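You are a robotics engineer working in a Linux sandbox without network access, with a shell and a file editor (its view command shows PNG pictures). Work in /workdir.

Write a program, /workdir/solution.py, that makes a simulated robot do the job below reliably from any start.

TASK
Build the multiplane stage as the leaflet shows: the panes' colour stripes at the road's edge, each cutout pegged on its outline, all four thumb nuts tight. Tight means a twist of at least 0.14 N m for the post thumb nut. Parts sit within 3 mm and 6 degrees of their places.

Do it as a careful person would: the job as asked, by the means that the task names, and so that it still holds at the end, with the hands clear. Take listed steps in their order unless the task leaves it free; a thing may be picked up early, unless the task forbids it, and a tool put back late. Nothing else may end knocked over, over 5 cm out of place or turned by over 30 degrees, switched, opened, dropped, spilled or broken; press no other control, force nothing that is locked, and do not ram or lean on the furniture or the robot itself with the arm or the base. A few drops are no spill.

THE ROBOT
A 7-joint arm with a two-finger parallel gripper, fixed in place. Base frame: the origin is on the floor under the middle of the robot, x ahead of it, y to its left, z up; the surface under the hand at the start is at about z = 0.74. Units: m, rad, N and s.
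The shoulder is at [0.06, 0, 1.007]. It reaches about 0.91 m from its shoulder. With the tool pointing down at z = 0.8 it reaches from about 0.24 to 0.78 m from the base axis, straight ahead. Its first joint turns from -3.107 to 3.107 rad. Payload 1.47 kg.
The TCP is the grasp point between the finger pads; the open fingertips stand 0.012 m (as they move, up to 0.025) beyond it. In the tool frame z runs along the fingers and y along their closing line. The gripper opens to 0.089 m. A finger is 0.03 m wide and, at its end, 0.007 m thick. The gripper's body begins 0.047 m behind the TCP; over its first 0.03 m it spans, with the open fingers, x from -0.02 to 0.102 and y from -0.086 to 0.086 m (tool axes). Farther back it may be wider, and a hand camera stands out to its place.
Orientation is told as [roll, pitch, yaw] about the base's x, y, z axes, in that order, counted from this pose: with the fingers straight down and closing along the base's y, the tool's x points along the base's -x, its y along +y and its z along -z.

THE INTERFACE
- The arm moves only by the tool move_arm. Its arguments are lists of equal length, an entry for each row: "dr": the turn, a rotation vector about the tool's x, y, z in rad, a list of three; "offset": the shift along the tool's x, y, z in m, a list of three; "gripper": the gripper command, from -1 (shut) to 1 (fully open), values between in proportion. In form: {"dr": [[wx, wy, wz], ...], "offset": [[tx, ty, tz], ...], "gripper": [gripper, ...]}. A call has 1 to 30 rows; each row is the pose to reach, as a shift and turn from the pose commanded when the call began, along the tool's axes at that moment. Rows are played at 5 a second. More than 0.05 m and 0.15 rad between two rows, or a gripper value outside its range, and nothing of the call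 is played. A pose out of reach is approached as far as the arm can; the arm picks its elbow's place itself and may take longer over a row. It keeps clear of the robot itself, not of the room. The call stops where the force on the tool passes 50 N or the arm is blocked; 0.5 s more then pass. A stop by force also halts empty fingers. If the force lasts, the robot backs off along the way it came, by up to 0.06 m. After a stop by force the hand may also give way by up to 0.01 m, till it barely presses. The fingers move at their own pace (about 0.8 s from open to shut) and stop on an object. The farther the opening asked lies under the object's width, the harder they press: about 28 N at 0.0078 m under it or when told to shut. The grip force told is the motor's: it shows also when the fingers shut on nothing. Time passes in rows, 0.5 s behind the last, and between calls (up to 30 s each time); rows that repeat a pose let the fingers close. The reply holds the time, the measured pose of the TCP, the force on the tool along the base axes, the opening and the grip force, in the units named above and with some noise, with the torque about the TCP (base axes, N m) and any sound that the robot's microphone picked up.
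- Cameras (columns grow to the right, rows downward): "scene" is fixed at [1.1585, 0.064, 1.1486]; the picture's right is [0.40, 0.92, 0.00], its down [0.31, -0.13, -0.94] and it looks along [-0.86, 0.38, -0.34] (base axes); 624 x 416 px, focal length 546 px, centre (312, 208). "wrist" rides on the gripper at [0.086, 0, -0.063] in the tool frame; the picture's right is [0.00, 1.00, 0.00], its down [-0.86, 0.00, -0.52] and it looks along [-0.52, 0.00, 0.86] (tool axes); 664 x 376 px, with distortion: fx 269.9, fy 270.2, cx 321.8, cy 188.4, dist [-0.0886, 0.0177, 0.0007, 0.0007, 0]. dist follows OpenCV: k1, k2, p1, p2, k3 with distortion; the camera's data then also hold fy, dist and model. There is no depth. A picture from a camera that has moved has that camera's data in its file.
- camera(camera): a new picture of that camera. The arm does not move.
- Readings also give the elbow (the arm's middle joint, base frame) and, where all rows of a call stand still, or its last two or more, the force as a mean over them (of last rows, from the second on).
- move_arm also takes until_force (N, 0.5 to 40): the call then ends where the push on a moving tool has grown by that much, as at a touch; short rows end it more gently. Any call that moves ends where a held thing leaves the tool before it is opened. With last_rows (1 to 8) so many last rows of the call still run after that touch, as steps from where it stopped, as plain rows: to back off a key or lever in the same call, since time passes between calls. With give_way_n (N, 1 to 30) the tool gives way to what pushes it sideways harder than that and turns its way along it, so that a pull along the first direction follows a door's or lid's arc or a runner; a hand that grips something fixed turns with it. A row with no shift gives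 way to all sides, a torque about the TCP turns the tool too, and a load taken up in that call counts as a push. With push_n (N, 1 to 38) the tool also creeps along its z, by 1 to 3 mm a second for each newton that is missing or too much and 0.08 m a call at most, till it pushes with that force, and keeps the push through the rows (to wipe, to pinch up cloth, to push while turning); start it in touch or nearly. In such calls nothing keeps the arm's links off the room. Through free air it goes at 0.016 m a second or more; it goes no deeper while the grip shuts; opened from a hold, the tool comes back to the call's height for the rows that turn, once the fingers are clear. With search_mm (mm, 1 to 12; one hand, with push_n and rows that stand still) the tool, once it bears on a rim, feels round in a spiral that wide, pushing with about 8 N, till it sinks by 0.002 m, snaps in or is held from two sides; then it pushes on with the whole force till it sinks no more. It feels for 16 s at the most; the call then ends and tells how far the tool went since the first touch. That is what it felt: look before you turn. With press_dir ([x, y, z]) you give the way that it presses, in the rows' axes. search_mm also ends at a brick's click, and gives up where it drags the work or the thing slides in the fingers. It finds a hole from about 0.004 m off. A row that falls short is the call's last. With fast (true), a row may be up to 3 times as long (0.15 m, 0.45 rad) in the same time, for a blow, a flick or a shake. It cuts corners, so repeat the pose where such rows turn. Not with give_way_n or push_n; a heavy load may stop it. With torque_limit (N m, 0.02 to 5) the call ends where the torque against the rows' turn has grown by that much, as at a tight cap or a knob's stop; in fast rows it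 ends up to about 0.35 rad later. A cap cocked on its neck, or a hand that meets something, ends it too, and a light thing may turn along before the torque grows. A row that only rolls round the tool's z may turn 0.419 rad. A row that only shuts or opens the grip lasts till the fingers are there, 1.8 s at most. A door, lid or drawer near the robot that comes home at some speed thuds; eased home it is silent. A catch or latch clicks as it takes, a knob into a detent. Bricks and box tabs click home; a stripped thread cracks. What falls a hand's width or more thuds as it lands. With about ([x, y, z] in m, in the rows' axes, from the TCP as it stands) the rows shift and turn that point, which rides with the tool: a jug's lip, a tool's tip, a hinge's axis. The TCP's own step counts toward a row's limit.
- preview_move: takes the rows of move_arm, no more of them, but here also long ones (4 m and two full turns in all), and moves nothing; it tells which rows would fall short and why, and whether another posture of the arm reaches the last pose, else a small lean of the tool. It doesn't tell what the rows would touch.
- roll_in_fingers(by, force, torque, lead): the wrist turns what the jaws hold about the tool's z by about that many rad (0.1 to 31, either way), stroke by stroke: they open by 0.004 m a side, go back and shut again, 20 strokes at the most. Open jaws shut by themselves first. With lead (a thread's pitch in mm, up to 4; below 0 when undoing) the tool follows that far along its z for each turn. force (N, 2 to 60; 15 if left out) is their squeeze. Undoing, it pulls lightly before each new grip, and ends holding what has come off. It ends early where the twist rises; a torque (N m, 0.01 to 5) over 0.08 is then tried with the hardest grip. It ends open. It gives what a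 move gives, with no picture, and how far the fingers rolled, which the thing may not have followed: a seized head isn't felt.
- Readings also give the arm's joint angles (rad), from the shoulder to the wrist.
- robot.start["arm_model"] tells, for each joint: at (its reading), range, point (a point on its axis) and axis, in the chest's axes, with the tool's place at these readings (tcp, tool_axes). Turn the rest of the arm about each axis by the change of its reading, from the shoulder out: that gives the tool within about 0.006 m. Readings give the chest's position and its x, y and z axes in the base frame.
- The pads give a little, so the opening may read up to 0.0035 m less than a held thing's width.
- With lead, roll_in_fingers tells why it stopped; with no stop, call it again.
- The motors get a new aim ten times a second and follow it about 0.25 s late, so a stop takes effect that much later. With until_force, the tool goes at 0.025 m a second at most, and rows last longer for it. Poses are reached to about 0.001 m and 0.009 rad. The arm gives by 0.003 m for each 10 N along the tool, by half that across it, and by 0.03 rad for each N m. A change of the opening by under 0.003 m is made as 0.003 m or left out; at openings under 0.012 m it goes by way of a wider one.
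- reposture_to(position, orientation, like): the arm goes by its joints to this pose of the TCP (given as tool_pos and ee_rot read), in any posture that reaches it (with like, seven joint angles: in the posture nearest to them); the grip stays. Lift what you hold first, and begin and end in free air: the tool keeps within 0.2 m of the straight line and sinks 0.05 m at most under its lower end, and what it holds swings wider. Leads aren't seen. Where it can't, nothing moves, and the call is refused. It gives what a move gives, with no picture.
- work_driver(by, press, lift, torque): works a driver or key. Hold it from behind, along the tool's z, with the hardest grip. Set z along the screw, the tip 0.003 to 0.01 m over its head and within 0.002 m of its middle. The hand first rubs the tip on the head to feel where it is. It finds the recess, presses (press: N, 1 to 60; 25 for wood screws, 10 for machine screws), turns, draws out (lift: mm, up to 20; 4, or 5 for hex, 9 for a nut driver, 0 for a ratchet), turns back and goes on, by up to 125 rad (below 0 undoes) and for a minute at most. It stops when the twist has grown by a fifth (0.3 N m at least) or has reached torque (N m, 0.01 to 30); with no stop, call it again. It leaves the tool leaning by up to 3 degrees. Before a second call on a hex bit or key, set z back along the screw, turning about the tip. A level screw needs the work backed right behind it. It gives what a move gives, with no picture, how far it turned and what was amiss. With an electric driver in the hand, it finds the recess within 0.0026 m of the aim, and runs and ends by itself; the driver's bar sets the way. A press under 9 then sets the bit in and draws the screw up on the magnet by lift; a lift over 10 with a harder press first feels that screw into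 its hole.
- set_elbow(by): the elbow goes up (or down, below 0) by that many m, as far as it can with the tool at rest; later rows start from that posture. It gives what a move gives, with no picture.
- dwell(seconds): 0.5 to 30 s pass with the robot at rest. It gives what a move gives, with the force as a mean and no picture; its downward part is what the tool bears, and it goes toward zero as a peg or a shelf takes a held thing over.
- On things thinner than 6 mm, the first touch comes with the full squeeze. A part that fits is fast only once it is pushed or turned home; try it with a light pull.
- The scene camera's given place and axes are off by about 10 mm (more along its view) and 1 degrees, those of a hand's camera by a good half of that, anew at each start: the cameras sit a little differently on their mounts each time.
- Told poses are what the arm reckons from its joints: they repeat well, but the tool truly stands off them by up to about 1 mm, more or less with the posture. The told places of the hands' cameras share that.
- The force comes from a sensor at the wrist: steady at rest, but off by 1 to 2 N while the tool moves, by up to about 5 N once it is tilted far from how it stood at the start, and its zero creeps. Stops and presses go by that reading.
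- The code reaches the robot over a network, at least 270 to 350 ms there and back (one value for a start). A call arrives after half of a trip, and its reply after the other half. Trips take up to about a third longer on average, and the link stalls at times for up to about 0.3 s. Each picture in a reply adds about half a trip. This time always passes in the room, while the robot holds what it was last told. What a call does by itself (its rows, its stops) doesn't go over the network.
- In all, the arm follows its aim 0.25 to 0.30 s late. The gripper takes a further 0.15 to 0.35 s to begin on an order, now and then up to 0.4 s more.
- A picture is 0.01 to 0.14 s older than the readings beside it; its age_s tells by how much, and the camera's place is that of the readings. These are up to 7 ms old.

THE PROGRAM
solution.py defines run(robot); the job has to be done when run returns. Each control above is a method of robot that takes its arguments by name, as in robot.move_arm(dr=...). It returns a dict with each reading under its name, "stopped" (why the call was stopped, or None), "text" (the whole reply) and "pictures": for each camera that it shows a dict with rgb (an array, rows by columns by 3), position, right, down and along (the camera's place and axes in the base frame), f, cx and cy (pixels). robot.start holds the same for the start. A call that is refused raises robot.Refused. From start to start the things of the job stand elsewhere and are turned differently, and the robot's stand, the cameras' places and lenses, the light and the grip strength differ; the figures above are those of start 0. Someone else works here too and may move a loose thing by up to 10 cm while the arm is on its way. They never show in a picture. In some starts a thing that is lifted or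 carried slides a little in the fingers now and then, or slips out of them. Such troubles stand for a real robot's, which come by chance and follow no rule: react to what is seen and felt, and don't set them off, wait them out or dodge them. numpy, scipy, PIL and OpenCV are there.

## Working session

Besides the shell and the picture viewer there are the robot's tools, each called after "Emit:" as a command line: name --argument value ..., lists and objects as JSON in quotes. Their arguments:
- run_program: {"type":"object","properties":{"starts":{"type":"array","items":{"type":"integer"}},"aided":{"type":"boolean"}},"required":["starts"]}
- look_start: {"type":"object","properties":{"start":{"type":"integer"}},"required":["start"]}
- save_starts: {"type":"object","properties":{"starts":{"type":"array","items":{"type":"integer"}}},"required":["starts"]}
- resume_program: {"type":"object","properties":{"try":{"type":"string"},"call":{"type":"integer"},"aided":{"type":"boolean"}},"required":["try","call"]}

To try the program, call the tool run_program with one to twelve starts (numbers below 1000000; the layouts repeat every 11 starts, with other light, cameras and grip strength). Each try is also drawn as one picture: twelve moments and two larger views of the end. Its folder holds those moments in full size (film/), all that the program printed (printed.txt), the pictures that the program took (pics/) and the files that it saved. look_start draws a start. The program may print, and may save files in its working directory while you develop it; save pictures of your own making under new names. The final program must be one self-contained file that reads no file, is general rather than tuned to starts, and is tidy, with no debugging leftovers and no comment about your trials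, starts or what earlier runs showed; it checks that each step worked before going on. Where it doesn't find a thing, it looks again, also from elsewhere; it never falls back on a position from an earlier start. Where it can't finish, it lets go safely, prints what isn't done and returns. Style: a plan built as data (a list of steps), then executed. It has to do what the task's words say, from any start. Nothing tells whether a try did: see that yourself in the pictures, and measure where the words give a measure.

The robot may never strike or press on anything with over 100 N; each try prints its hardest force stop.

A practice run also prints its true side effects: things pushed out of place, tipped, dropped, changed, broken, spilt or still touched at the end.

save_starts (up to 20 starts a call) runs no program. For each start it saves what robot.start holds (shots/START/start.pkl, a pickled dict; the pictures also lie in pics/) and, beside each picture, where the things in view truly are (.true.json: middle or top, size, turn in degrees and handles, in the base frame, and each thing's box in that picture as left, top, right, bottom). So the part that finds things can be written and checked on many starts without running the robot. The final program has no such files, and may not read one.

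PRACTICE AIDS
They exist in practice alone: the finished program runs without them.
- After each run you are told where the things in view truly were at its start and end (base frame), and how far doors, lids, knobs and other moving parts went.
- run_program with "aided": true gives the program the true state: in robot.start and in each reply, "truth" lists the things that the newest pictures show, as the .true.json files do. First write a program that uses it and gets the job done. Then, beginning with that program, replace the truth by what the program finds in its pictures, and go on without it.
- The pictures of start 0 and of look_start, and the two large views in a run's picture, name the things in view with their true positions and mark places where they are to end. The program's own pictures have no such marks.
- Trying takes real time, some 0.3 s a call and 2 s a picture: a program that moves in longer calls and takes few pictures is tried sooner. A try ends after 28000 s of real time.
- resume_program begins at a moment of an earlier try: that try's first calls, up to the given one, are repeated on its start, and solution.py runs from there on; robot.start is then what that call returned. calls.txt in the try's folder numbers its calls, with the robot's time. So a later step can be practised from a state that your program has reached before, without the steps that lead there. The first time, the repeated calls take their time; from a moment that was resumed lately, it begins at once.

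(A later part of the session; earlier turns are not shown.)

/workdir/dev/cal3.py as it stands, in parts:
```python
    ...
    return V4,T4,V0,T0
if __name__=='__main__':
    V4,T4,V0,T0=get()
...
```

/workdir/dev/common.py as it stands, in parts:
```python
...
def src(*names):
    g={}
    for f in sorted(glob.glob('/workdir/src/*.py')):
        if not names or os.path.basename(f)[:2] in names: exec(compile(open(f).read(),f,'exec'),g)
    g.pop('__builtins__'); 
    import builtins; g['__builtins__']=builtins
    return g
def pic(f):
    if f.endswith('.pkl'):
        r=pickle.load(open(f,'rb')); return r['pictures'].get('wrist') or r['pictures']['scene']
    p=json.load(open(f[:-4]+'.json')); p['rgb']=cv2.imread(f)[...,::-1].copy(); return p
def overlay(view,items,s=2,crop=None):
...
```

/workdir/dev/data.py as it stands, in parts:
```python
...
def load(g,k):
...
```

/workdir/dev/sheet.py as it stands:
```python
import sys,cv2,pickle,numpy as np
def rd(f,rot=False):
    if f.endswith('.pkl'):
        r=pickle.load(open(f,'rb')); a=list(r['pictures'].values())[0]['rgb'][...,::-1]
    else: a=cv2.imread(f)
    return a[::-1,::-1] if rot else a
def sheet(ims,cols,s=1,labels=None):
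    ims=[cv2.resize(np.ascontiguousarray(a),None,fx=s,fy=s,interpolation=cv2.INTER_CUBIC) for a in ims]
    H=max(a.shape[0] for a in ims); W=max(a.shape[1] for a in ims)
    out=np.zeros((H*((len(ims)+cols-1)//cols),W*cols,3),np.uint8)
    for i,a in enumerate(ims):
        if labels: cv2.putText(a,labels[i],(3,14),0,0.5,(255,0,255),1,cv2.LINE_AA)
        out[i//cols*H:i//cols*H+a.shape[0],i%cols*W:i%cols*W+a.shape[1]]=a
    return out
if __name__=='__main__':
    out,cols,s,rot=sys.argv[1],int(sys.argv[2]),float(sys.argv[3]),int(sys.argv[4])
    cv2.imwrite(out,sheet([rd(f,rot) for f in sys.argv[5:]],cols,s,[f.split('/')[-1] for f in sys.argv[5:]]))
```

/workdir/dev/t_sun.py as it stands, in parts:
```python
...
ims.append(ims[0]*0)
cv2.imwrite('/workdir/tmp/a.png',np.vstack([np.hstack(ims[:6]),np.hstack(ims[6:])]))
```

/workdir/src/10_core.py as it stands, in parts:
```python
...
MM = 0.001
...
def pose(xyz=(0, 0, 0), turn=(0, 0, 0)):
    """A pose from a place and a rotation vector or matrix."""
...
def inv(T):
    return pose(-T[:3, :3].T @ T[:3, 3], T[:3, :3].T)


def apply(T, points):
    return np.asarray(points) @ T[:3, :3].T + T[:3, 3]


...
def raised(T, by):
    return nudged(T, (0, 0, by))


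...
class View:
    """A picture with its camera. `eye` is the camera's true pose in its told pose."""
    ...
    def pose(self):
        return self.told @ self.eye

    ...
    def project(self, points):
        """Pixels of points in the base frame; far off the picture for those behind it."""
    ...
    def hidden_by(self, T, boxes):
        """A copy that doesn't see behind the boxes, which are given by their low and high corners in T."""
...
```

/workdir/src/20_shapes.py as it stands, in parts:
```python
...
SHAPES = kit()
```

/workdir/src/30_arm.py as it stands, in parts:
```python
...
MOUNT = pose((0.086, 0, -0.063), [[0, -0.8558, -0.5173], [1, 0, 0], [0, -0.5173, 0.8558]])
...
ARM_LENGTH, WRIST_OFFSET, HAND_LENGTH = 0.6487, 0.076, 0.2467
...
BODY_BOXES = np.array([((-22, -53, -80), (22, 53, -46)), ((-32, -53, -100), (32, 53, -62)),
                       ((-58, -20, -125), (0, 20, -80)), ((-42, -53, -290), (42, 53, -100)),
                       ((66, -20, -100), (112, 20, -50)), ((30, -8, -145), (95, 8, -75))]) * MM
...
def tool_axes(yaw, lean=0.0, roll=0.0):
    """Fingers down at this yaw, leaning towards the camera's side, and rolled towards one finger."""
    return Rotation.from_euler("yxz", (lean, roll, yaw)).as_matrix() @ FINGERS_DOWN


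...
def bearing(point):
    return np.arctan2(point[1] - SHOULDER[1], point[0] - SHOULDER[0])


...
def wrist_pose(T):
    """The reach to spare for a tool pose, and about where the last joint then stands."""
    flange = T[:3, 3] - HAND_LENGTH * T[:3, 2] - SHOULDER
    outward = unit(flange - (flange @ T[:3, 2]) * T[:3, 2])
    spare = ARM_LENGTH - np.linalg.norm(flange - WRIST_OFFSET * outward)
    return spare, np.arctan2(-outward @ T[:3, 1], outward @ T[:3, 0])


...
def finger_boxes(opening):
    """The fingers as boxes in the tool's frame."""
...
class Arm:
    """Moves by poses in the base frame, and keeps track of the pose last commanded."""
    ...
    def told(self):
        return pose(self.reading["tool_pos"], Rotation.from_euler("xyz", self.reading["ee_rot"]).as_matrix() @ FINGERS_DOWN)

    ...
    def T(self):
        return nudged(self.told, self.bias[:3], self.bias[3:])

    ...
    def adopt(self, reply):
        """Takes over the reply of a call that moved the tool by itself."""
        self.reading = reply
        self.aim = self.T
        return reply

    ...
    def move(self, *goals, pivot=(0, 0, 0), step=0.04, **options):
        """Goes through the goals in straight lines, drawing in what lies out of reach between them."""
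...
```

```bash
cd /workdir; grep -v " found " runs/010_start33/log.txt | cut -c1-190 | head -50; echo; grep -v " found " runs/010_start37/log.txt | cut -c1-190 | head -120
```

```text
   7 p2 stage hint 0.496 <305.6 523.8 759.0 y0.0 t0.0>
  22 p6 calibrate 0.787 <301.4 520.8 759.1 y0.0 t0.0> [-0.3 0.1 -2.7 -10.1 -7.3 -3.2]
  42 p13 calibrate 0.814 <301.4 520.8 759.0 y-0.1 t0.0> [0.5 -0.1 -2.6 -10.5 -10.9 -2.0]
  42 p13 missing []
  42 p13 TAKE thumb nut <114.0 -4.8 2.1 y-15.1 t0.0> g0,0/119 f1 l0 d10
  68 p14 refit first 0.532
  68 p14 refit thumb nut 0.55 0.791 [0.0 -0.1 0.4 -6.8 57.5 -1.0] tilt 3.32
  71 p15 refit thumb nut 0.555 0.806 [-0.3 -0.1 0.1 0.9 -1.2 -0.1] tilt 0.0829
  77 p15 gripped 0.0198 0.0203 [-0.4 0.2 -0.3 -1.8 -2.7 0.6]
  80 p16 hold 0.446 [-0.2 0.0 -0.1 0.2 3.2 -0.0] slid 0.568 [-3.0 0.1 2.2 -0.0 18.1 -0.1]
  80 p16 PUT DOWN <144.5 -89.5 3.0 y15.0 t0.0>
  87 p16 lower False 0.0104 [-0.1 0.2 0.0] [-0.01, -0.04, 0.0]
  89 p16 lower True 2.81 [-0.1 0.3 0.4] [-0.02, -0.08, 0.01]
  91 p16 lower True 2.81 [-0.4 0.0 0.5] [-0.02, -0.08, 0.01]
  92 p16 lower True 2.81 [-0.6 -0.1 0.5] [-0.01, -0.08, 0.01]
  93 p16 lower True 2.81 [-0.6 -0.1 0.7] [-0.02, -0.08, 0.01]
  93 p16 put down at -2.36
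 103 p18 refit thumb nut 0.584 0.853 [1.3 1.3 0.5 -0.9 0.9 -0.1] tilt 0.313
 103 p18 TAKE thumb nut <-117.2 38.3 2.4 y-0.1 t0.0> g0,0/90 f0 l0 d10
 111 p19 refit thumb nut 0.732 0.879 [0.0 0.2 -0.1 -0.7 2.7 -0.0] tilt 0.161
 114 p20 refit first 0.54
 114 p20 refit thumb nut 0.556 0.805 [-0.6 -0.2 1.4 26.5 56.3 99.5] tilt 3.56
 120 p20 gripped 0.0209 0.0203 [-0.1 -0.0 0.2 4.6 5.7 -1.7]
 123 p21 hold 0.123 [0.2 0.1 0.3 0.0 1.4 -0.0] slid 0.154 [-1.9 0.2 2.3 -0.1 44.3 0.0]
 123 p21 TROUBLE the thumb nut doesn't sit in the fingers as it should
 123 p21 PUT DOWN <-155.5 -92.5 3.1 y-105.0 t0.0>
 135 p21 lower False 0.502 [0.3 0.2 0.6] [-0.01, 0.0, 0.01]
 138 p21 lower True 6.3 [-0.1 -0.1 0.3] [-0.03, -0.02, 0.0]
 139 p21 lower True 6.3 [-0.1 -0.2 0.2] [0.0, -0.01, 0.0]
 140 p21 lower True 6.3 [-0.2 -0.2 0.3] [-0.01, -0.02, 0.0]
 142 p21 lower True 6.3 [0.0 -0.1 0.1] [0.01, -0.01, 0.0]
 142 p21 put down at 1.33
 167 p28 relocate [np.float64(0.86), np.float64(0.86), np.float64(0.41), np.float64(0.31)] [-0.2 0.0 -0.0 0.0 -0.1 -0.1]
 167 p28 missing []
 188 p30 seated? tall riser 0.133 0.422 [0.8 0.3 -0.1 0.0 0.0 -3.1]
 188 p30 TAKE thumb nut <122.1 58.1 2.7 y-0.1 t0.0> g0,0/105 f1 l0 d10
 198 p31 refit first 0.5
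 198 p31 refit thumb nut 0.506 0.84 [0.0 -0.1 0.2 -2.8 38.4 -0.9] tilt 2.2
 200 p32 refit thumb nut 0.558 0.828 [-0.0 -0.0 -0.1 -1.1 0.9 -0.0] tilt 0.0824
 207 p32 gripped 0.0198 0.0203 [0.0 -0.1 -0.2 4.0 -0.3 4.6]
 210 p33 hold 0.494 [-0.0 0.1 0.1 0.2 3.0 0.0] slid 0.573 [-2.4 0.1 2.2 0.0 10.5 -0.0]
 210 p33 PUT DOWN <-59.5 -161.5 3.1 y45.0 t0.0>
 220 p33 lower False 0.392 [0.1 0.1 0.1] [-0.02, -0.02, 0.0]
 222 p33 lower True 2.69 [-0.2 -0.3 0.9] [0.02, -0.04, 0.0]
 224 p33 lower True 2.69 [-0.2 -0.3 0.7] [0.04, -0.07, 0.0]
 225 p33 lower True 2.69 [-0.4 -0.4 0.8] [0.03, -0.08, 0.0]
 226 p33 lower True 2.69 [-0.3 -0.4 0.9] [0.04, -0.07, 0.0]
 226 p33 put down at -2.21
 235 p35 refit thumb nut 0.599 0.861 [1.6 2.1 0.2 0.4 1.7 -0.0] tilt 0.238
 235 p35 TAKE thumb nut <-116.1 -71.0 1.9 y-0.1 t0.0> g0,0/119 f1 l0 d7

   7 p2 stage hint 0.786 <661.7 5.8 759.0 y-90.5 t0.0>
  21 p6 calibrate 0.843 <670.8 0.7 758.5 y-89.8 t0.0> [2.1 -5.7 -3.1 8.1 7.2 5.8]
  43 p13 calibrate 0.85 <670.8 0.7 758.7 y-90.0 t0.0> [2.3 -5.3 -3.2 9.4 5.9 8.4]
  43 p13 missing []
  43 p13 TAKE cloud <48.6 -100.2 2.6 y62.3 t18.6> g0,-3/0 f0 l30 d12 lev1
  56 p14 refit cloud 0.701 0.711 [-0.0 -0.3 0.2 2.3 -1.0 -0.1] tilt 18.5
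  58 p15 refit cloud 0.707 0.714 [0.0 0.1 0.2 5.4 -2.7 -2.0] tilt 18.1
  65 p15 gripped 0.048 0.048 [-0.0 0.1 -0.2 -1.4 4.4 2.3]
  69 p16 hold 0.65 [0.5 -0.0 1.0 -1.9 1.6 1.3] slid 0.672 [0.2 -0.0 1.3 -4.9 2.0 0.8]
  69 p16 PUT DOWN <138.5 -104.5 2.5 y-0.0 t18.6>
  76 p16 lower False -0.0986 [0.6 0.0 -0.6] [-0.04, -0.02, 0.0]
  79 p16 lower True 5.2 [0.0 -0.1 0.5] [-0.01, 0.0, 0.03]
  80 p16 lower True 5.2 [-0.1 -0.1 0.6] [-0.01, 0.02, 0.02]
  81 p16 lower True 5.2 [0.0 -0.1 0.6] [-0.02, 0.0, 0.02]
  83 p16 lower True 5.2 [-0.1 -0.1 0.6] [-0.02, 0.01, 0.02]
  83 p16 put down at 0.252
  92 p18 refit first 0.769
  92 p18 refit cloud 0.793 0.854 [-0.8 -0.3 1.1 34.2 -219.8 -2.7] tilt 6.1
  92 p18 TAKE thumb nut <117.1 38.6 2.3 y0.0 t0.0> g0,0/90 f1 l0 d10
 101 p19 refit thumb nut 0.671 0.908 [0.1 0.2 -0.0 0.2 1.3 -0.0] tilt 0.0778
 103 p20 refit thumb nut 0.679 0.853 [-0.0 0.1 -0.1 -3.9 2.4 0.0] tilt 0.263
 109 p20 gripped 0.0208 0.0203 [-0.7 -0.8 0.3 0.6 1.6 -1.8]
 113 p21 hold 0.507 [-0.2 0.0 -0.2 -0.1 3.1 -0.0] slid 0.55 [1.8 -0.0 -1.9 0.5 45.6 -0.0]
 113 p21 PUT DOWN <30.5 -161.5 3.3 y120.0 t0.0>
 122 p21 lower False 0.0123 [0.0 -0.1 0.0] [0.01, 0.02, 0.01]
 124 p21 lower True 4.31 [-0.2 -0.1 0.8] [0.02, 0.01, 0.01]
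 126 p21 lower True 4.31 [-0.2 0.0 0.5] [0.01, 0.01, 0.02]
 127 p21 lower True 4.31 [-0.4 -0.1 0.9] [0.01, 0.01, 0.02]
 128 p21 lower True 4.31 [-0.2 -0.1 0.4] [0.02, 0.01, 0.02]
 128 p21 put down at -0.785
 137 p23 refit thumb nut 0.751 0.911 [0.5 0.2 -0.0 1.5 -1.0 -0.0] tilt 0.304
 137 p23 TAKE thumb nut <117.1 -38.2 2.6 y-0.0 t0.0> g0,0/105 f1 l0 d10
 147 p24 refit thumb nut 0.622 0.883 [0.1 0.4 0.0 1.4 0.6 -0.0] tilt 0.0891
 149 p25 refit thumb nut 0.614 0.856 [-0.1 0.1 -0.2 -3.2 1.8 -0.1] tilt 0.208
 155 p25 gripped 0.0204 0.0203 [-0.3 -0.2 -0.7 1.4 -1.8 -1.1]
 158 p25 TROUBLE stopped in row 5: the held thing left the tool; the commanded pose is now the measured one
 179 p32 relocate [np.float64(0.86), np.float64(0.86), np.float64(0.24), np.float64(0.3)] [0.0 -0.1 0.0 -0.1 0.2 -0.6]
 179 p32 missing []
 191 p34 seated? tall riser 0.0376 0.391 [1.1 0.0 -0.1 -0.1 0.0 -1.4]
 191 p34 TAKE thumb nut <-117.0 -38.4 2.7 y-0.1 t0.0> g0,0/75 f0 l0 d10
 200 p35 refit thumb nut 0.758 0.872 [0.0 0.1 -0.1 2.4 0.1 -0.1] tilt 0.14
 203 p36 refit thumb nut 0.674 0.797 [0.0 -0.1 -0.0 4.1 0.1 -0.2] tilt 0.233
 209 p36 gripped 0.0196 0.0203 [0.2 1.0 -0.0 -1.5 -1.1 1.7]
 213 p37 hold 0.473 [-0.5 -0.1 -0.4 -0.0 5.5 0.0] slid 0.576 [-2.9 -0.1 1.7 -2.1 16.4 0.1]
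 213 p37 PUT DOWN <117.5 -149.5 3.3 y-90.0 t0.0>
 221 p37 lower False 0.838 [0.0 0.1 0.1] [0.01, -0.01, 0.01]
 224 p37 lower True 5.04 [0.0 0.0 0.6] [0.01, 0.01, 0.02]
 225 p37 lower True 5.04 [0.1 0.1 0.5] [0.0, 0.02, 0.02]
 226 p37 lower True 5.04 [0.0 0.0 0.5] [0.01, 0.0, 0.02]
 228 p37 lower True 5.04 [0.1 0.0 0.4] [0.01, 0.01, 0.02]
 228 p37 put down at 0.223
 238 p39 refit thumb nut 0.737 0.925 [1.1 -1.2 -0.3 -0.4 -1.6 -0.1] tilt 0.42
 238 p39 TAKE thumb nut <-123.1 64.0 2.6 y-0.0 t0.0> g0,0/75 f0 l0 d10
 246 p40 refit thumb nut 0.798 0.911 [-0.1 0.5 -0.2 3.0 -0.6 -0.1] tilt 0.174
 249 p41 refit thumb nut 0.675 0.791 [0.0 -0.1 0.2 3.7 -1.9 -0.2] tilt 0.237
 255 p41 gripped 0.0196 0.0203 [-0.1 0.2 -0.6 0.1 1.2 3.1]
 258 p42 hold 0.491 [-0.2 -0.1 -0.2 -0.1 3.3 0.0] slid 0.526 [-2.3 -0.1 1.5 -0.8 6.3 0.0]
 258 p42 PUT DOWN <180.5 -80.5 3.3 y-150.0 t0.0>
 268 p42 lower False -0.00363 [0.1 0.0 -0.1] [-0.01, 0.03, 0.02]
 271 p42 lower True 4.3 [-0.5 0.0 0.6] [0.01, 0.01, 0.02]
 272 p42 lower True 4.3 [-0.5 0.0 0.6] [0.0, 0.0, 0.02]
 273 p42 lower True 4.3 [-0.4 -0.1 0.5] [0.01, 0.0, 0.02]
 275 p42 lower True 4.3 [-0.6 0.1 0.6] [-0.01, -0.01, 0.02]
 275 p42 put down at -0.655
 284 p44 refit thumb nut 0.722 0.927 [-0.5 -0.3 -0.1 0.2 -1.0 -0.1] tilt 0.236
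 284 p44 STEP tall riser(74,0) 0.0776
 284 p44 TAKE tall riser <451.8 -181.8 11.2 y28.9 t0.0> g0,0/0 f0 l0 d13
 288 p45 refit tall riser 0.785 0.85 [0.2 0.1 -0.4 1.0 -2.2 0.0] tilt 0.137
 290 p46 refit tall riser 0.74 0.829 [-0.3 -0.1 -0.5 -2.8 3.8 0.2] tilt 0.269
 297 p46 gripped 0.018 0.018 [-0.9 -0.5 -0.0 2.5 0.1 1.6]
 300 p47 hold 0.425 [-0.0 0.1 -0.1 -0.1 -3.7 -3.5] slid 0.427 [-0.0 0.1 -0.1 -0.6 -3.9 -3.7]
 300 p47 INSERT tall riser(74,0) 0.0116
 305 p48 hold 0.498 [-0.1 -0.0 -0.0 0.1 0.8 0.3] slid 0.501 [-0.2 -0.0 0.1 0.4 0.3 0.3]
 305 p48 stage 0.855 259 [-0.1 0.2 0.0 -0.0 -0.0 0.1]
 311 p48 settled 0.584
 314 p48 lower False -0.356 [-0.3 0.1 0.0] [-0.01, 0.01, 0.02]
 314 p48 entered -6.89
 319 p48 lower False -0.947 [0.0 0.1 -0.3] [0.0, 0.0, 0.03]
 321 p48 lower False 1.36 [0.3 0.3 3.5] [0.04, 0.15, 0.04]
 321 p48 home [0.6 0.2 -0.2 -2.5 -1.4 -0.6]
 326 p49 seated? tall riser 0.694 0.848 [0.9 0.8 -0.1 0.1 0.0 -0.0]
 326 p49 STEP tall riser(-74,0) 0.691
 326 p49 TAKE tall riser <305.4 -149.7 20.2 y0.1 t0.0> g0,0/0 f0 l0 d13
 329 p50 refit tall riser 0.881 0.966 [0.3 0.1 -0.2 0.4 -4.0 -0.8] tilt 0.229
 331 p51 refit tall riser 0.817 0.952 [-0.1 -0.1 -0.1 0.2 -0.7 0.1] tilt 0.0393
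 337 p51 gripped 0.018 0.018 [-0.1 -0.4 0.3 0.1 -0.6 -2.9]
 341 p52 hold 0.471 [-0.3 0.0 0.0 0.2 -2.0 0.9] slid 0.476 [-0.5 0.0 0.2 1.9 -4.2 1.0]
 341 p52 INSERT tall riser(-74,0) 0.0124
 345 p53 hold 0.463 [-0.1 -0.0 0.1 -0.1 -0.9 -0.2] slid 0.468 [-0.5 -0.0 0.5 -0.3 -4.1 -0.3]
 345 p53 stage 0.904 257 [0.3 -0.4 -0.0 -0.0 -0.1 0.5]
 347 p53 settled 0.329
 350 p53 lower False -0.655 [0.1 0.3 0.2] [0.01, 0.01, 0.03]
 350 p53 entered -7.65
 355 p53 lower False -0.409 [0.0 -0.1 0.0] [0.02, 0.01, 0.03]
 357 p53 lower True 1.94 [-0.2 0.3 0.7] [-0.01, -0.05, 0.03]
 359 p53 lower True 1.84 [-0.3 0.2 0.7] [-0.02, -0.04, 0.02]
 361 p53 lower True 1.84 [-0.2 0.3 0.7] [-0.02, -0.04, 0.03]
 362 p53 lower True 1.84 [-0.3 0.3 0.7] [-0.02, -0.05, 0.03]
 362 p53 home [0.6 0.2 -0.3 0.8 1.1 -0.8]
 368 p54 seated? tall riser 0.715 0.86 [0.0 0.7 -0.1 0.1 -0.0 -0.5]
 368 p54 STEP blue pane(0,0) 0.0282
 368 p54 TAKE blue pane <255.0 15.3 1.0 y0.1 t0.0> g-97,0/0 f0 l0 d12
 372 p55 refit blue pane 0.733 0.798 [0.3 0.6 0.0 1.2 1.0 -0.7] tilt 0.0867
 375 p56 refit blue pane 0.648 0.791 [0.0 -0.3 0.0 -2.8 2.0 3.7] tilt 0.198
 381 p56 gripped 0.012 0.012 [-0.1 0.3 0.2 -0.3 -1.3 2.4]
 385 p57 hold 0.39 [0.7 -0.0 0.4 -3.7 -2.9 -3.9] slid 0.396 [0.7 0.1 0.4 -5.3 -3.7 -6.4]
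 385 p57 INSERT blue pane(0,0) 0.0159
 390 p58 hold 0.0494 [-0.1 0.0 -0.1 -6.7 -3.0 5.8] slid 0.444 [0.3 -0.1 4.6 19.2 1.5 -4.4]
 390 p58 stage 0.88 262 [-0.3 -0.1 -0.0 -0.0 -0.0 -0.4]
 392 p58 settled 0.68
 395 p58 lower False -0.053 [-0.2 -0.1 0.0] [0.08, -0.02, 0.04]
 395 p58 entered -7.46
 399 p58 lower False -0.112 [0.3 0.2 0.1] [0.08, 0.0, 0.05]
 401 p58 lower False 1.93 [-0.4 0.1 3.0] [-0.09, 0.17, 0.0]
 401 p58 home [-0.1 -0.1 0.0 -0.8 3.2 3.1]
 406 p59 seated? blue pane 0.619 0.747 [-0.2 0.2 0.1 -1.2 2.0 1.0]
 406 p59 STEP sun(36,32) 0.0629
 406 p59 TAKE sun <-66.1 -204.8 4.0 y-122.3 t0.0> g0,0/0 f1 l0 d6
 410 p60 refit sun 0.87 0.953 [-0.2 0.1 0.1 -1.9 1.1 0.3] tilt 0.127
 412 p61 refit sun 0.838 0.953 [0.0 -0.0 -0.1 -2.0 -0.6 0.4] tilt 0.122
```

```bash
cd /workdir; grep -v " found \| lower " runs/010_start33/log.txt | cut -c1-170 | sed -n '35,75p'; echo; grep -v " found \| lower " runs/010_start37/log.txt | cut -c1-170 | sed -n '86,125p'; ls runs/010_start33/pics | head -8
cat > dev/pv.py <<'E'
"""pv.py run pics... : sheet of the program's pictures with the world overlaid (held part in magenta)."""
from common import *
g=src(); globals().update(g)
def run_dir(r): return sorted(glob.glob(f'/workdir/runs/*_start{r}' if '_' not in r else f'/workdir/runs/{r}'))[-1]
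def get(r,n):
    d=run_dir(r); m=[x for x in pickle.load(open(d+'/meta.pkl','rb')) if x['n']==n][0]
    f=[f for f in sorted(glob.glob(d+'/pics/*wrist.png')) if not os.path.basename(f).startswith('000')][n-1]
    v=View(pic(f),m['eye']); v.image=v.image*np.float32(m['gain']); v.tool=v.told@inv(MOUNT)
    v=v.hidden_by(v.tool,np.vstack([finger_boxes(m['opening']+MM),BODY_BOXES[:1]]))
    return v,m
if __name__=='__main__':
    ims=[]; a=sys.argv[1:]; mode='full'
    for x in a:
        if x in('full','tcp','raw'): mode=x; continue
        r,n=x.split(':'); v,m=get(r,int(n))
        items=[(SHAPES[m['held']].edges,v.tool@m['hold'])] if m['held'] else [(SHAPES[n_].edges,T) for n_,T,s in m['parts']]
        if mode=='raw': im=np.clip(v.image,0,255).astype(np.uint8)[...,::-1].copy()
        elif mode=='full': im=overlay(v,items,1)
        else:
            im=overlay(v,items,3); c=(v.project(apply(v.tool,[(0,0,.028)]))[0]*3).astype(int); im=cv2.copyMakeBorder(im,300,300,300,300,0)[c[1]+100:c[1]+476,c[0]+134:c[0]+466].copy()
        cv2.putText(im,x,(3,14),0,.5,(0,255,255),1); ims.append(im)
    per=1328//ims[0].shape[1]; ims+=[ims[0]*0]*(-len(ims)%min(per,len(ims)))
    cv2.imwrite('/workdir/tmp/a.png',np.vstack([np.hstack(ims[i:i+per]) for i in range(0,len(ims),per)]))
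E
cd dev; python pv.py tcp 33:15 33:16 33:20 33:21 37:21 37:37 37:61 37:62
```

```text
 235 p35 TAKE thumb nut <-116.1 -71.0 1.9 y-0.1 t0.0> g0,0/119 f1 l0 d7
 243 p36 refit first 0.507
 243 p36 refit thumb nut 0.512 0.805 [0.3 -0.3 0.3 -0.4 30.7 -0.9] tilt 1.76
 246 p37 refit first 0.287
 246 p37 refit thumb nut 0.297 0.546 [-0.1 0.0 -0.4 5.1 78.6 -0.8] tilt 4.51
 246 p37 TROUBLE the thumb nut isn't where it was
 269 p44 relocate [np.float64(0.86), np.float64(0.86), np.float64(0.31), np.float64(0.38)] [0.1 -0.0 -0.0 0.0 -0.0 0.2]
 269 p44 missing []
 289 p46 seated? tall riser 0.128 0.414 [0.5 -0.3 -0.1 -0.2 0.0 -1.3]
 289 p46 TAKE thumb nut <-116.0 -71.0 1.7 y-0.2 t0.0> g0,0/119 f1 l0 d7
 298 p47 refit first 0.528
 298 p47 refit thumb nut 0.536 0.843 [-0.2 -0.2 0.4 -11.2 38.9 -0.3] tilt 2.32
 300 p48 refit first 0.537
 300 p48 refit thumb nut 0.543 0.84 [0.0 -0.0 0.1 -4.5 47.4 -1.2] tilt 2.73
 307 p48 gripped 0 0.0203 [-2.1 -1.8 105.2 -8.5 -10.8 -3.7]
 310 p48 TROUBLE the grip on the thumb nut failed
 329 p55 relocate [np.float64(0.86), np.float64(0.86), np.float64(0.41), np.float64(0.3)] [-0.2 0.1 0.0 0.0 0.1 0.1]
 329 p55 missing []
 349 p57 seated? tall riser 0.126 0.412 [0.6 0.3 -0.1 0.1 -0.0 -2.5]
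 349 p57 TAKE thumb nut <-116.0 -71.0 2.2 y-0.1 t0.0> g0,0/105 f0 l0 d10
 359 p58 refit thumb nut 0.654 0.866 [0.3 -0.2 -0.1 -1.8 2.9 -0.0] tilt 0.198
 361 p59 refit thumb nut 0.648 0.866 [0.1 0.1 -0.3 -2.7 4.8 -0.1] tilt 0.315
 367 p59 gripped 0 0.0203 [3.4 0.0 116.6 14.5 7.1 -3.1]
 371 p59 TROUBLE the grip on the thumb nut failed
 390 p66 relocate [np.float64(0.86), np.float64(0.86), np.float64(0.41), np.float64(0.3)] [0.0 -0.0 -0.0 0.0 0.0 -0.4]
 390 p66 missing []
 411 p68 seated? tall riser 0.133 0.424 [0.6 0.1 -0.1 -0.0 0.0 -1.9]
 411 p68 TAKE thumb nut <-116.0 -71.1 1.9 y-0.1 t0.0> g0,0/75 f1 l10 d10
 423 p69 refit thumb nut 0.58 0.843 [-0.1 -0.2 0.1 -0.5 2.6 -0.0] tilt 0.151
 425 p70 refit thumb nut 0.564 0.843 [0.1 0.0 0.0 -1.1 4.6 -0.0] tilt 0.271
 431 p70 gripped 0 0.0203 [-64.7 -1.7 107.6 -100.1 -39.7 460.7]
 434 p70 TROUBLE the grip on the thumb nut failed
 454 p77 relocate [np.float64(0.86), np.float64(0.86), np.float64(0.41), np.float64(0.3)] [-0.1 -0.1 -0.1 0.0 0.1 0.4]
 454 p77 missing []
 473 p79 seated? tall riser 0.13 0.419 [0.6 0.2 -0.2 0.0 0.0 -1.9]
 473 p79 TAKE thumb nut <-115.8 -71.0 2.1 y-0.1 t0.0> g0,0/150 f1 l0 d10 gap7
 484 p80 refit thumb nut 0.61 0.861 [-0.1 -0.1 0.0 -0.8 1.4 -0.0] tilt 0.0951
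 486 p81 refit thumb nut 0.611 0.859 [0.1 0.1 0.0 -1.8 2.4 -0.0] tilt 0.17
 492 p81 gripped 0 0.0203 [-11.0 -8.2 112.7 -6.6 -25.7 23.5]
 496 p81 TROUBLE the grip on the thumb nut failed
 514 p88 relocate [np.float64(0.86), np.float64(0.86), np.float64(0.41), np.float64(0.3)] [0.1 0.0 0.0 -0.3 0.1 -0.0]

 406 p59 TAKE sun <-66.1 -204.8 4.0 y-122.3 t0.0> g0,0/0 f1 l0 d6
 410 p60 refit sun 0.87 0.953 [-0.2 0.1 0.1 -1.9 1.1 0.3] tilt 0.127
 412 p61 refit sun 0.838 0.953 [0.0 -0.0 -0.1 -2.0 -0.6 0.4] tilt 0.122
 418 p61 gripped 0.032 0.032 [0.1 0.8 -0.2 -2.8 -3.6 -0.9]
 422 p62 hold 0.219 [-0.2 -0.1 0.2 0.1 1.8 -0.1] slid 0.263 [-1.8 -0.1 1.7 -0.2 -22.9 -0.6]
 422 p62 TROUBLE the sun doesn't sit in the fingers as it should
 422 p62 PUT DOWN <144.3 -11.5 3.4 y135.0 t21.0>
 438 p62 put down at 0.185
 464 p69 relocate [np.float64(0.83), np.float64(0.83), np.float64(0.29), np.float64(0.24)] [0.2 0.1 -0.0 -0.1 0.0 -1.2]
 464 p69 missing []
 476 p71 seated? sun 0.000491 0.778 [0.3 0.4 0.0 0.0 0.0 -0.1]
 476 p71 TAKE cloud <139.3 -105.1 1.6 y0.3 t14.8> g0,-3/0 f0 l-10 d6
 481 p72 refit cloud 0.728 0.775 [0.3 0.7 0.7 -2.2 31.5 -4.2] tilt 16.6
 484 p73 refit cloud 0.839 0.873 [0.3 -0.1 0.1 -4.1 50.5 2.7] tilt 19.5
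 484 p73 TROUBLE the cloud lies otherwise than it seemed
 484 p73 TAKE cloud <138.8 -104.5 2.5 y0.2 t19.5> g0,-3/0 f0 l10 d12
 491 p74 refit cloud 0.904 0.961 [0.2 -0.1 0.1 0.5 4.4 2.5] tilt 19.7
 495 p75 refit cloud 0.851 0.912 [-0.1 0.0 -0.1 -1.8 4.9 2.2] tilt 20
 501 p75 gripped 0.048 0.048 [-1.2 -0.8 0.7 1.2 1.6 1.0]
 505 p76 hold 0.392 [0.0 0.0 0.1 -0.6 -2.3 0.3] slid 0.405 [-0.5 -0.0 0.8 -1.7 -30.0 0.1]
 505 p76 PUT DOWN <231.5 -35.5 2.3 y0.0 t19.5>
 518 p76 put down at 0.00638
 528 p78 refit first 0.803
 528 p78 refit cloud 0.804 0.829 [-0.4 -0.3 0.4 -6.5 0.4 -1.5] tilt 19.5
 528 p78 STEP sun(36,32) 0.992
 528 p78 TAKE sun <144.8 -10.6 3.6 y-52.4 t21.1> g0,0/0 f0 l10 d6
 536 p79 refit sun 0.944 0.978 [0.1 0.2 0.2 2.4 0.1 -0.8] tilt 21.2
 536 p79 TROUBLE the sun lies otherwise than it seemed
 536 p79 STEP sun(36,32) 0.992
 536 p79 TAKE sun <144.6 -10.5 3.8 y-37.7 t21.2> g0,0/0 f0 l0 d6
 542 p80 refit sun 0.905 0.982 [0.2 -0.1 -0.1 0.3 -0.4 -1.0] tilt 21.2
 544 p81 refit sun 0.756 0.944 [-0.2 0.1 -0.3 0.0 3.3 0.1] tilt 21.3
 550 p81 gripped 0.032 0.032 [-0.9 -0.8 0.1 -1.2 -1.4 -3.0]
 554 p82 hold 0.212 [-0.2 0.0 0.0 -1.2 -0.2 0.0] slid 0.225 [-1.3 -0.0 1.0 -5.1 -15.8 -0.2]
 554 p82 TROUBLE the sun doesn't sit in the fingers as it should
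 554 p82 PUT DOWN <144.5 18.5 3.4 y-90.0 t21.0>
 570 p82 put down at -0.044
 599 p89 relocate [np.float64(0.81), np.float64(0.81), np.float64(0.18), np.float64(0.28)] [-0.1 0.3 0.1 -0.1 0.0 0.5]
 599 p89 missing []
 611 p91 seated? sun 0.00051 0.777 [0.4 0.3 -0.0 0.0 0.0 -0.0]
000_scene.json
000_scene.png
000_wrist.json
000_wrist.png
001_wrist.json
001_wrist.png
005_wrist.json
005_wrist.png
```

View /workdir/tmp/a.png

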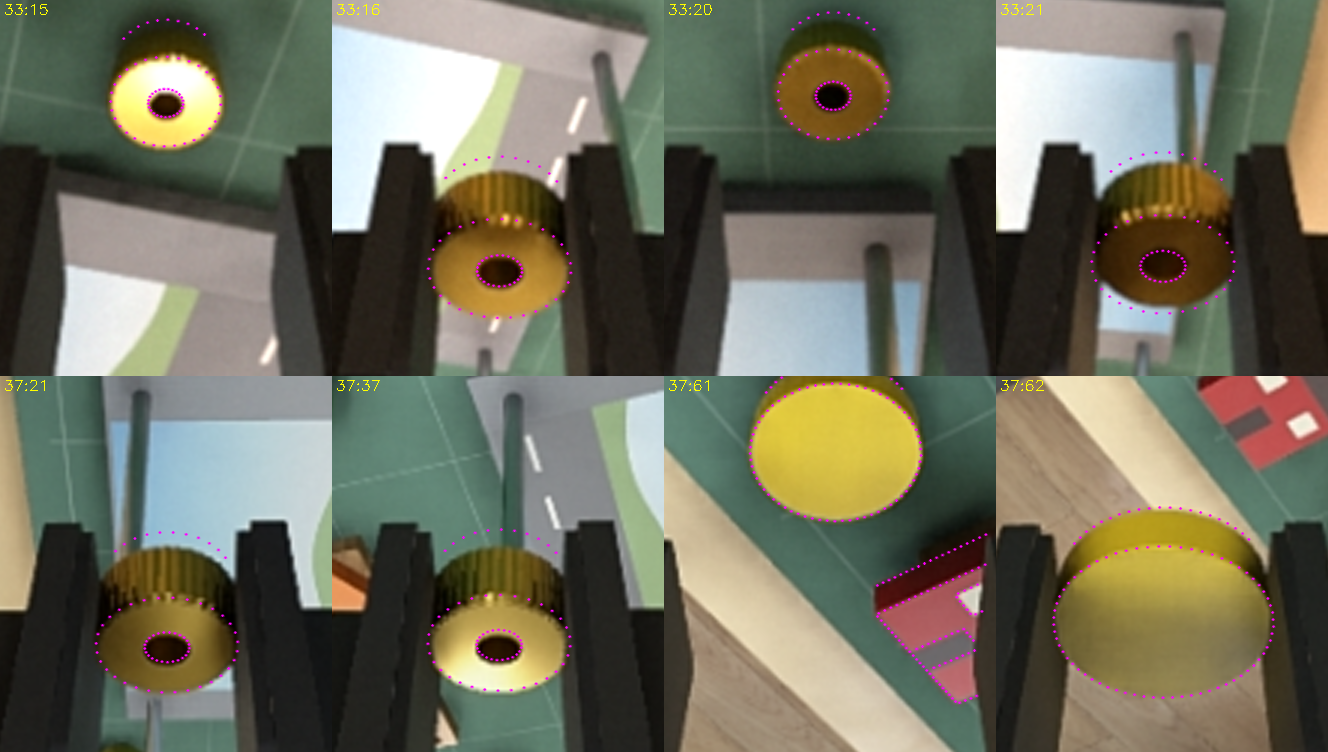

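```bash
cd /workdir; ls runs/010_start33; awk '{ if ($0 ~ / (29[4-9]|30[0-9])\.[0-9]/) print }' runs/010_start33/calls.txt | cut -c1-420 | head -12; cd dev; python pv.py raw 33:47 33:48 33:58 33:59
```

```text
calls.txt
film
film.png
log.txt
meta.pkl
pics
printed.txt
solution.py
138 295.3 s move_arm
139 298.9 s move_arm
140 299.3 s camera
141 300.9 s move_arm
142 301.2 s camera
143 303.0 s move_arm
144 304.3 s move_arm
145 305.4 s move_arm
146 307.2 s move_arm
147 309.1 s move_arm
```

View /workdir/tmp/a.png

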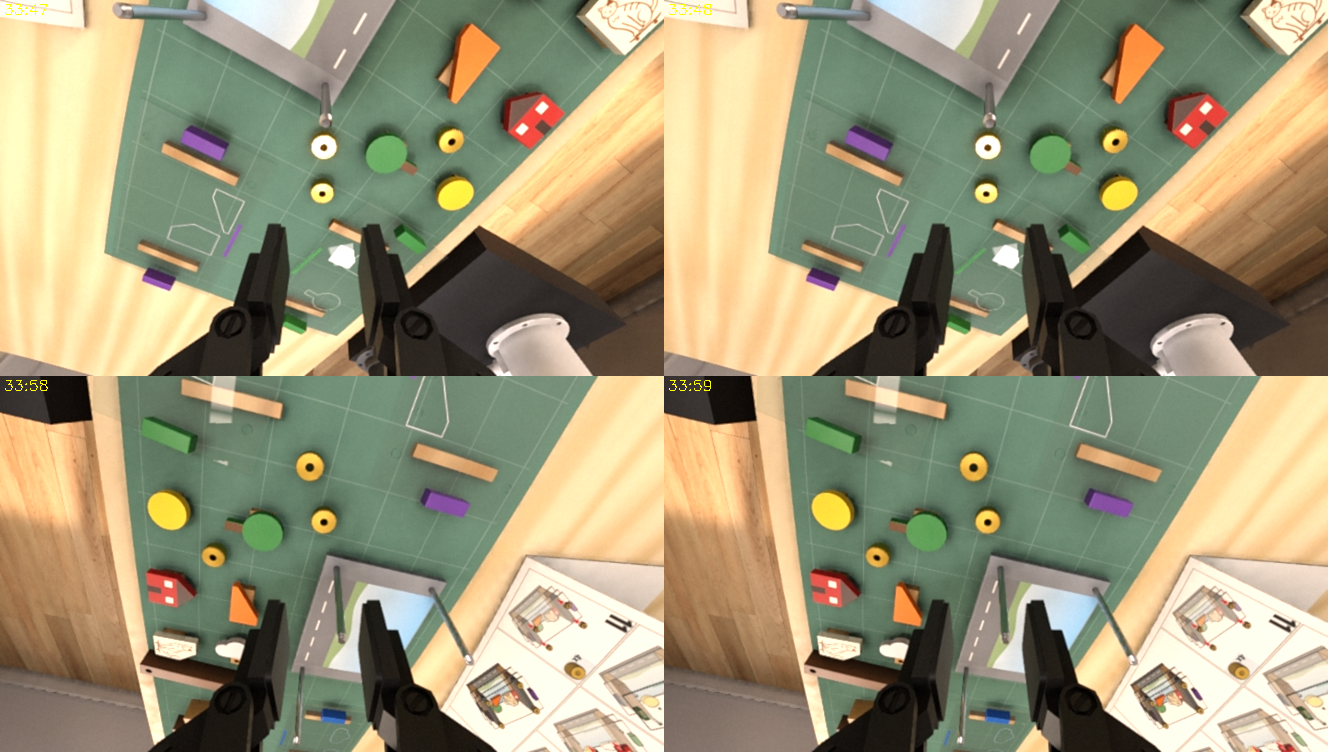

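```bash
cd /workdir; cat > solution.py <<'E'
def run(robot):
    print(robot.start['text'][:900])
    rows=dict(dr=[[0,0,0]]*3,offset=[[0,0,.025*k] for k in (1,2,3)],gripper=[-.2]*3)
    print(robot.preview_move(**rows)['text'][:900])
    r=robot.move_arm(**rows); print(r['text'][:1200]); print({k:v for k,v in r.items() if k not in('text','truth','pictures')}.keys())
E
```

```text
(no output)
```

Emit:
resume_program --try "010_start33" --call 139 --aided true

```text
start 33: the program ran to its end; ended at 301 s after 2 calls; force stops 0; side effects: none; picture: runs/011_start33/film.png
truly, at the start (base frame, m): tall riser middle [0.503, 0.392, 0.764], turned 9.0 degrees; tall riser middle [0.605, 0.37, 0.764], turned 0.0 degrees; pane with blue grips middle [0.555, 0.535, 0.765], turned 0.0 degrees; cloud cutout middle [0.357, 0.393, 0.758], turned 93.0 degrees; sun cutout middle [0.205, 0.323, 0.758], turned 0.0 degrees; medium riser middle [0.419, 0.34, 0.761], turned 175.0 degrees; medium riser middle [0.565, 0.37, 0.761], turned 0.0 degrees; pane with green grips middle [0.049, 0.344, 0.765], turned 170.0 degrees; house cutout middle [0.29, 0.323, 0.758], turned 0.0 degrees; tree cutout middle [0.205, 0.395, 0.758], turned 0.0 degrees; low riser middle [0.721, 0.486, 0.749], turned -28.0 degrees; low riser middle [0.645, 0.37, 0.758], turned 0.0 degrees; pane with purple grips middle [0.045, 0.535, 0.765], turned 0.0 degrees; skating cat cutout middle [0.376, 0.323, 0.758], turned 0.0 degrees; ramp cutout middle [0.289, 0.396, 0.758], turned 0.0 degrees; post thumb nut middle [0.184, 0.449, 0.755], turned -58.0 degrees
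truly, at the end (base frame, m): tall riser middle [0.503, 0.392, 0.764], turned 9.0 degrees; tall riser middle [0.605, 0.37, 0.764], turned 0.0 degrees; pane with blue grips middle [0.555, 0.535, 0.765], turned 0.0 degrees; cloud cutout middle [0.357, 0.393, 0.758], turned 93.0 degrees; sun cutout middle [0.205, 0.323, 0.758], turned 0.0 degrees; medium riser middle [0.419, 0.34, 0.761], turned 175.0 degrees; medium riser middle [0.565, 0.37, 0.761], turned 0.0 degrees; pane with green grips middle [0.049, 0.344, 0.765], turned 170.0 degrees; house cutout middle [0.29, 0.323, 0.758], turned 0.0 degrees; tree cutout middle [0.205, 0.395, 0.758], turned 0.0 degrees; low riser middle [0.721, 0.486, 0.749], turned -28.0 degrees; low riser middle [0.645, 0.37, 0.758], turned 0.0 degrees; pane with purple grips middle [0.045, 0.535, 0.765], turned 0.0 degrees; skating cat cutout middle [0.376, 0.323, 0.758], turned 0.0 degrees; ramp cutout middle [0.289, 0.396, 0.758], turned 0.0 degrees; post thumb nut middle [0.184, 0.449, 0.755], turned -58.0 degrees
clock: 298.9
tool_pos: [0.1833, 0.4485, 0.9014]
ee_rot: [0.0, 0.003, -2.62]
ft_force: [-0.2, 0.1, 0.1]
ft_torque: [-0.02, -0.03, -0.01]
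opening: 0.0323
grasp_force: 0.1
joint angles: [3.061, -0.599, -1.6, 2.126, -0.684, 1.103, 1.283]
elbow: [0.23, 0.0389, 1.2481]
joints allow a turn about the tool's z of: [1.745, -4.189]
chest position: [-0.0, 0.0002, 1.0069]
chest axes: [[1.0, 0.0, 0.0], [0.0, 1.0, 0.0], [0.0, 0.0, 1.0]]
would fall short: row 1, 2, 3 (row 1: joint 1 at its end (1 is at the shoulder); short by 0.025 m and 0.0 rad; another posture of the arm reaches the last pose)
clock: 300.9
tool_pos: [0.1851, 0.4493, 0.9011]
ee_rot: [-0.002, 0.002, -2.627]
ft_force: [-0.4, 0.0, 0.1]
ft_torque: [0.0, -0.05, -0.01]
opening: 0.0353
grasp_force: 0.0
joint angles: [3.063, -0.576, -1.614, 2.124, -0.663, 1.089, 1.272]
elbow: [0.225, 0.04, 1.2509]
out of reach, approached as far as the arm can: row 1 (row 1: joint 1 at its end (1 is at the shoulder); short by 0.025 m and 0.0 rad)
joints allow a turn about the tool's z of: [1.745, -4.363]
chest position: [-0.0, 0.0002, 1.0069]
chest axes: [[1.0, 0.0, 0.0], [0.0, 1.0, 0.0], [0.0, 0.0, 1.0]]
dict_keys(['stopped', 'clock', 'tool_pos', 'ee_rot', 'ft_force', 'ft_torque', 'opening', 'grasp_force', 'joint angles', 'elbow', 'out of reach, approached as far as the arm can', "joints allow a turn about the tool's z of", 'chest position', 'chest axes'])
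```

```bash
cd /workdir; cat src/10_core.py src/20_shapes.py src/30_arm.py > solution.py; cat >> solution.py <<'E'

def run(robot):
    a=Arm(robot)
    def st(t): print(t,a.reading['clock'],a.reading['joint angles'],a.reading['elbow'],a.reading['tool_pos'],a.reading['ee_rot'],a.reading['stopped'],a.reading['opening'])
    def fix():
        q=a.reading['joint angles']; T=a.T
        like=[bearing(T[:3,3]-HAND_LENGTH*T[:3,2]),q[1]*np.cos(q[2]),0,q[3],0,q[5],wrist_pose(T)[1]]
        print('like',np.round(like,2))
        a.adopt(robot.reposture_to(position=a.reading['tool_pos'],orientation=a.reading['ee_rot'],like=[float(x) for x in like])); st('rep')
    st('0'); a.width=0.03
    a.move(raised(a.aim,0.05)); st('up'); fix(); print(a.reading['text'][-300:])
    for k in range(3):
        a.move(pose((.0,.42,.95),tool_axes(-1.5))); st('a')
        a.move(pose((.42,.25,.95),tool_axes(-2.5))); st('b')
        a.move(pose((.55,.45,.92),tool_axes(-2.5,.3,.2))); st('c')
        a.move(pose((.05,.62,.92),tool_axes(-1.0,.3,.2))); st('d')
        if k==1: fix()
    a.adopt(robot.set_elbow(by=0.2)); st('elbow')
    print(robot.start.get('arm_model') is None)
E
```

```text
(no output)
```

Emit:
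resume_program --try "010_start33" --call 139 --aided true

```text
start 33: the program ran to its end; ended at 346 s after 17 calls; force stops 0; side effects: none; picture: runs/012_start33/film.png
truly, at the start (base frame, m): tall riser middle [0.503, 0.392, 0.764], turned 9.0 degrees; tall riser middle [0.605, 0.37, 0.764], turned 0.0 degrees; pane with blue grips middle [0.555, 0.535, 0.765], turned 0.0 degrees; cloud cutout middle [0.357, 0.393, 0.758], turned 93.0 degrees; sun cutout middle [0.205, 0.323, 0.758], turned 0.0 degrees; medium riser middle [0.419, 0.34, 0.761], turned 175.0 degrees; medium riser middle [0.565, 0.37, 0.761], turned 0.0 degrees; pane with green grips middle [0.049, 0.344, 0.765], turned 170.0 degrees; house cutout middle [0.29, 0.323, 0.758], turned 0.0 degrees; tree cutout middle [0.205, 0.395, 0.758], turned 0.0 degrees; low riser middle [0.721, 0.486, 0.749], turned -28.0 degrees; low riser middle [0.645, 0.37, 0.758], turned 0.0 degrees; pane with purple grips middle [0.045, 0.535, 0.765], turned 0.0 degrees; skating cat cutout middle [0.376, 0.323, 0.758], turned 0.0 degrees; ramp cutout middle [0.289, 0.396, 0.758], turned 0.0 degrees; post thumb nut middle [0.184, 0.449, 0.755], turned -58.0 degrees
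truly, at the end (base frame, m): tall riser middle [0.503, 0.392, 0.764], turned 9.0 degrees; tall riser middle [0.605, 0.37, 0.764], turned 0.0 degrees; pane with blue grips middle [0.555, 0.535, 0.765], turned 0.0 degrees; cloud cutout middle [0.357, 0.393, 0.758], turned 93.0 degrees; sun cutout middle [0.205, 0.323, 0.758], turned 0.0 degrees; medium riser middle [0.419, 0.34, 0.761], turned 175.0 degrees; medium riser middle [0.565, 0.37, 0.761], turned 0.0 degrees; pane with green grips middle [0.049, 0.344, 0.765], turned 170.0 degrees; house cutout middle [0.29, 0.323, 0.758], turned 0.0 degrees; tree cutout middle [0.205, 0.395, 0.758], turned 0.0 degrees; low riser middle [0.721, 0.486, 0.749], turned -28.0 degrees; low riser middle [0.645, 0.37, 0.758], turned 0.0 degrees; pane with purple grips middle [0.045, 0.535, 0.765], turned 0.0 degrees; skating cat cutout middle [0.376, 0.323, 0.758], turned 0.0 degrees; ramp cutout middle [0.289, 0.396, 0.758], turned 0.0 degrees; post thumb nut middle [0.184, 0.449, 0.755], turned -58.0 degrees
0.78]
rep 303.8 [1.407, 0.003, -0.106, 2.084, 0.003, 1.049, 0.777] [0.0741, 0.051, 1.3001] [0.1842, 0.4499, 0.952] [-0.005, 0.001, -2.62] None 0.0293
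.001, -2.62]
ft_force: [0.1, -0.3, 0.3]
ft_torque: [0.05, 0.01, 0.0]
opening: 0.0293
grasp_force: 0.0
joint angles: [1.407, 0.003, -0.106, 2.084, 0.003, 1.049, 0.777]
elbow: [0.0741, 0.051, 1.3001]
chest position: [-0.0, 0.0002, 1.0069]
chest axes: [[1.0, 0.0, 0.0], [0.0, 1.0, 0.0], [0.0, 0.0, 1.0]]
a 306.4 [1.597, -0.133, 0.119, 2.236, 0.016, 1.037, 0.07] [0.0532, 0.013, 1.304] [-0.0026, 0.4192, 0.9501] [0.004, 0.0, -1.504] None 0.0293
b 310.4 [1.08, -0.103, -0.454, 2.192, -0.059, 1.042, 0.017] [0.0879, 0.004, 1.3031] [0.4177, 0.2502, 0.951] [0.007, 0.002, -2.501] None 0.0293
c 313.4 [1.136, 0.545, -0.412, 1.583, -0.04, 0.784, 0.157] [0.1599, 0.166, 1.2332] [0.5487, 0.4486, 0.9212] [0.209, 0.294, -2.437] None 0.0293
d 317.9 [1.517, 0.323, 0.077, 1.892, -0.056, 0.574, -0.548] [0.0642, 0.1421, 1.268] [0.0506, 0.6197, 0.9199] [0.208, 0.29, -0.937] None 0.0293
a 320.7 [1.59, -0.129, 0.124, 2.232, 0.021, 1.04, 0.063] [0.0531, 0.014, 1.3041] [-0.0022, 0.4198, 0.9499] [-0.002, -0.002, -1.503] None 0.0293
b 324.0 [1.086, -0.103, -0.464, 2.19, -0.054, 1.044, 0.009] [0.0891, 0.0039, 1.303] [0.4182, 0.2489, 0.9513] [0.0, 0.0, -2.499] None 0.0293
c 327.0 [1.145, 0.545, -0.422, 1.583, -0.038, 0.782, 0.162] [0.159, 0.1669, 1.2328] [0.5492, 0.4486, 0.9221] [0.211, 0.297, -2.44] None 0.0296
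d 330.9 [1.491, 0.323, 0.108, 1.892, -0.08, 0.576, -0.522] [0.0662, 0.142, 1.268] [0.0486, 0.6197, 0.9204] [0.208, 0.288, -0.942] None 0.0293
like [ 1.59  0.32  0.    1.89  0.    0.58 -0.58]
rep 332.0 [1.541, 0.321, 0.054, 1.892, -0.049, 0.574, -0.541] [0.061, 0.142, 1.269] [0.0487, 0.6196, 0.9206] [0.207, 0.29, -0.944] None 0.0293
a 334.1 [1.614, -0.136, 0.101, 2.238, 0.007, 1.038, 0.066] [0.0538, 0.012, 1.3039] [-0.0011, 0.419, 0.9506] [0.007, 0.0, -1.497] None 0.0293
b 337.5 [1.105, -0.105, -0.482, 2.189, -0.059, 1.049, 0.01] [0.0891, 0.0031, 1.303] [0.4185, 0.2486, 0.9523] [0.002, 0.0, -2.498] None 0.0293
c 339.9 [1.161, 0.555, -0.443, 1.576, -0.012, 0.791, 0.143] [0.1581, 0.1691, 1.2311] [0.5482, 0.4493, 0.9203] [0.208, 0.288, -2.44] None 0.0293
d 344.3 [1.552, 0.321, 0.04, 1.894, -0.044, 0.571, -0.55] [0.0611, 0.142, 1.2681] [0.0499, 0.6199, 0.9202] [0.211, 0.29, -0.941] None 0.0293
elbow 345.5 [1.552, 0.321, 0.04, 1.894, -0.044, 0.571, -0.55] [0.0611, 0.142, 1.2681] [0.0499, 0.6199, 0.9201] [0.211, 0.29, -0.941] None 0.0293
False
```

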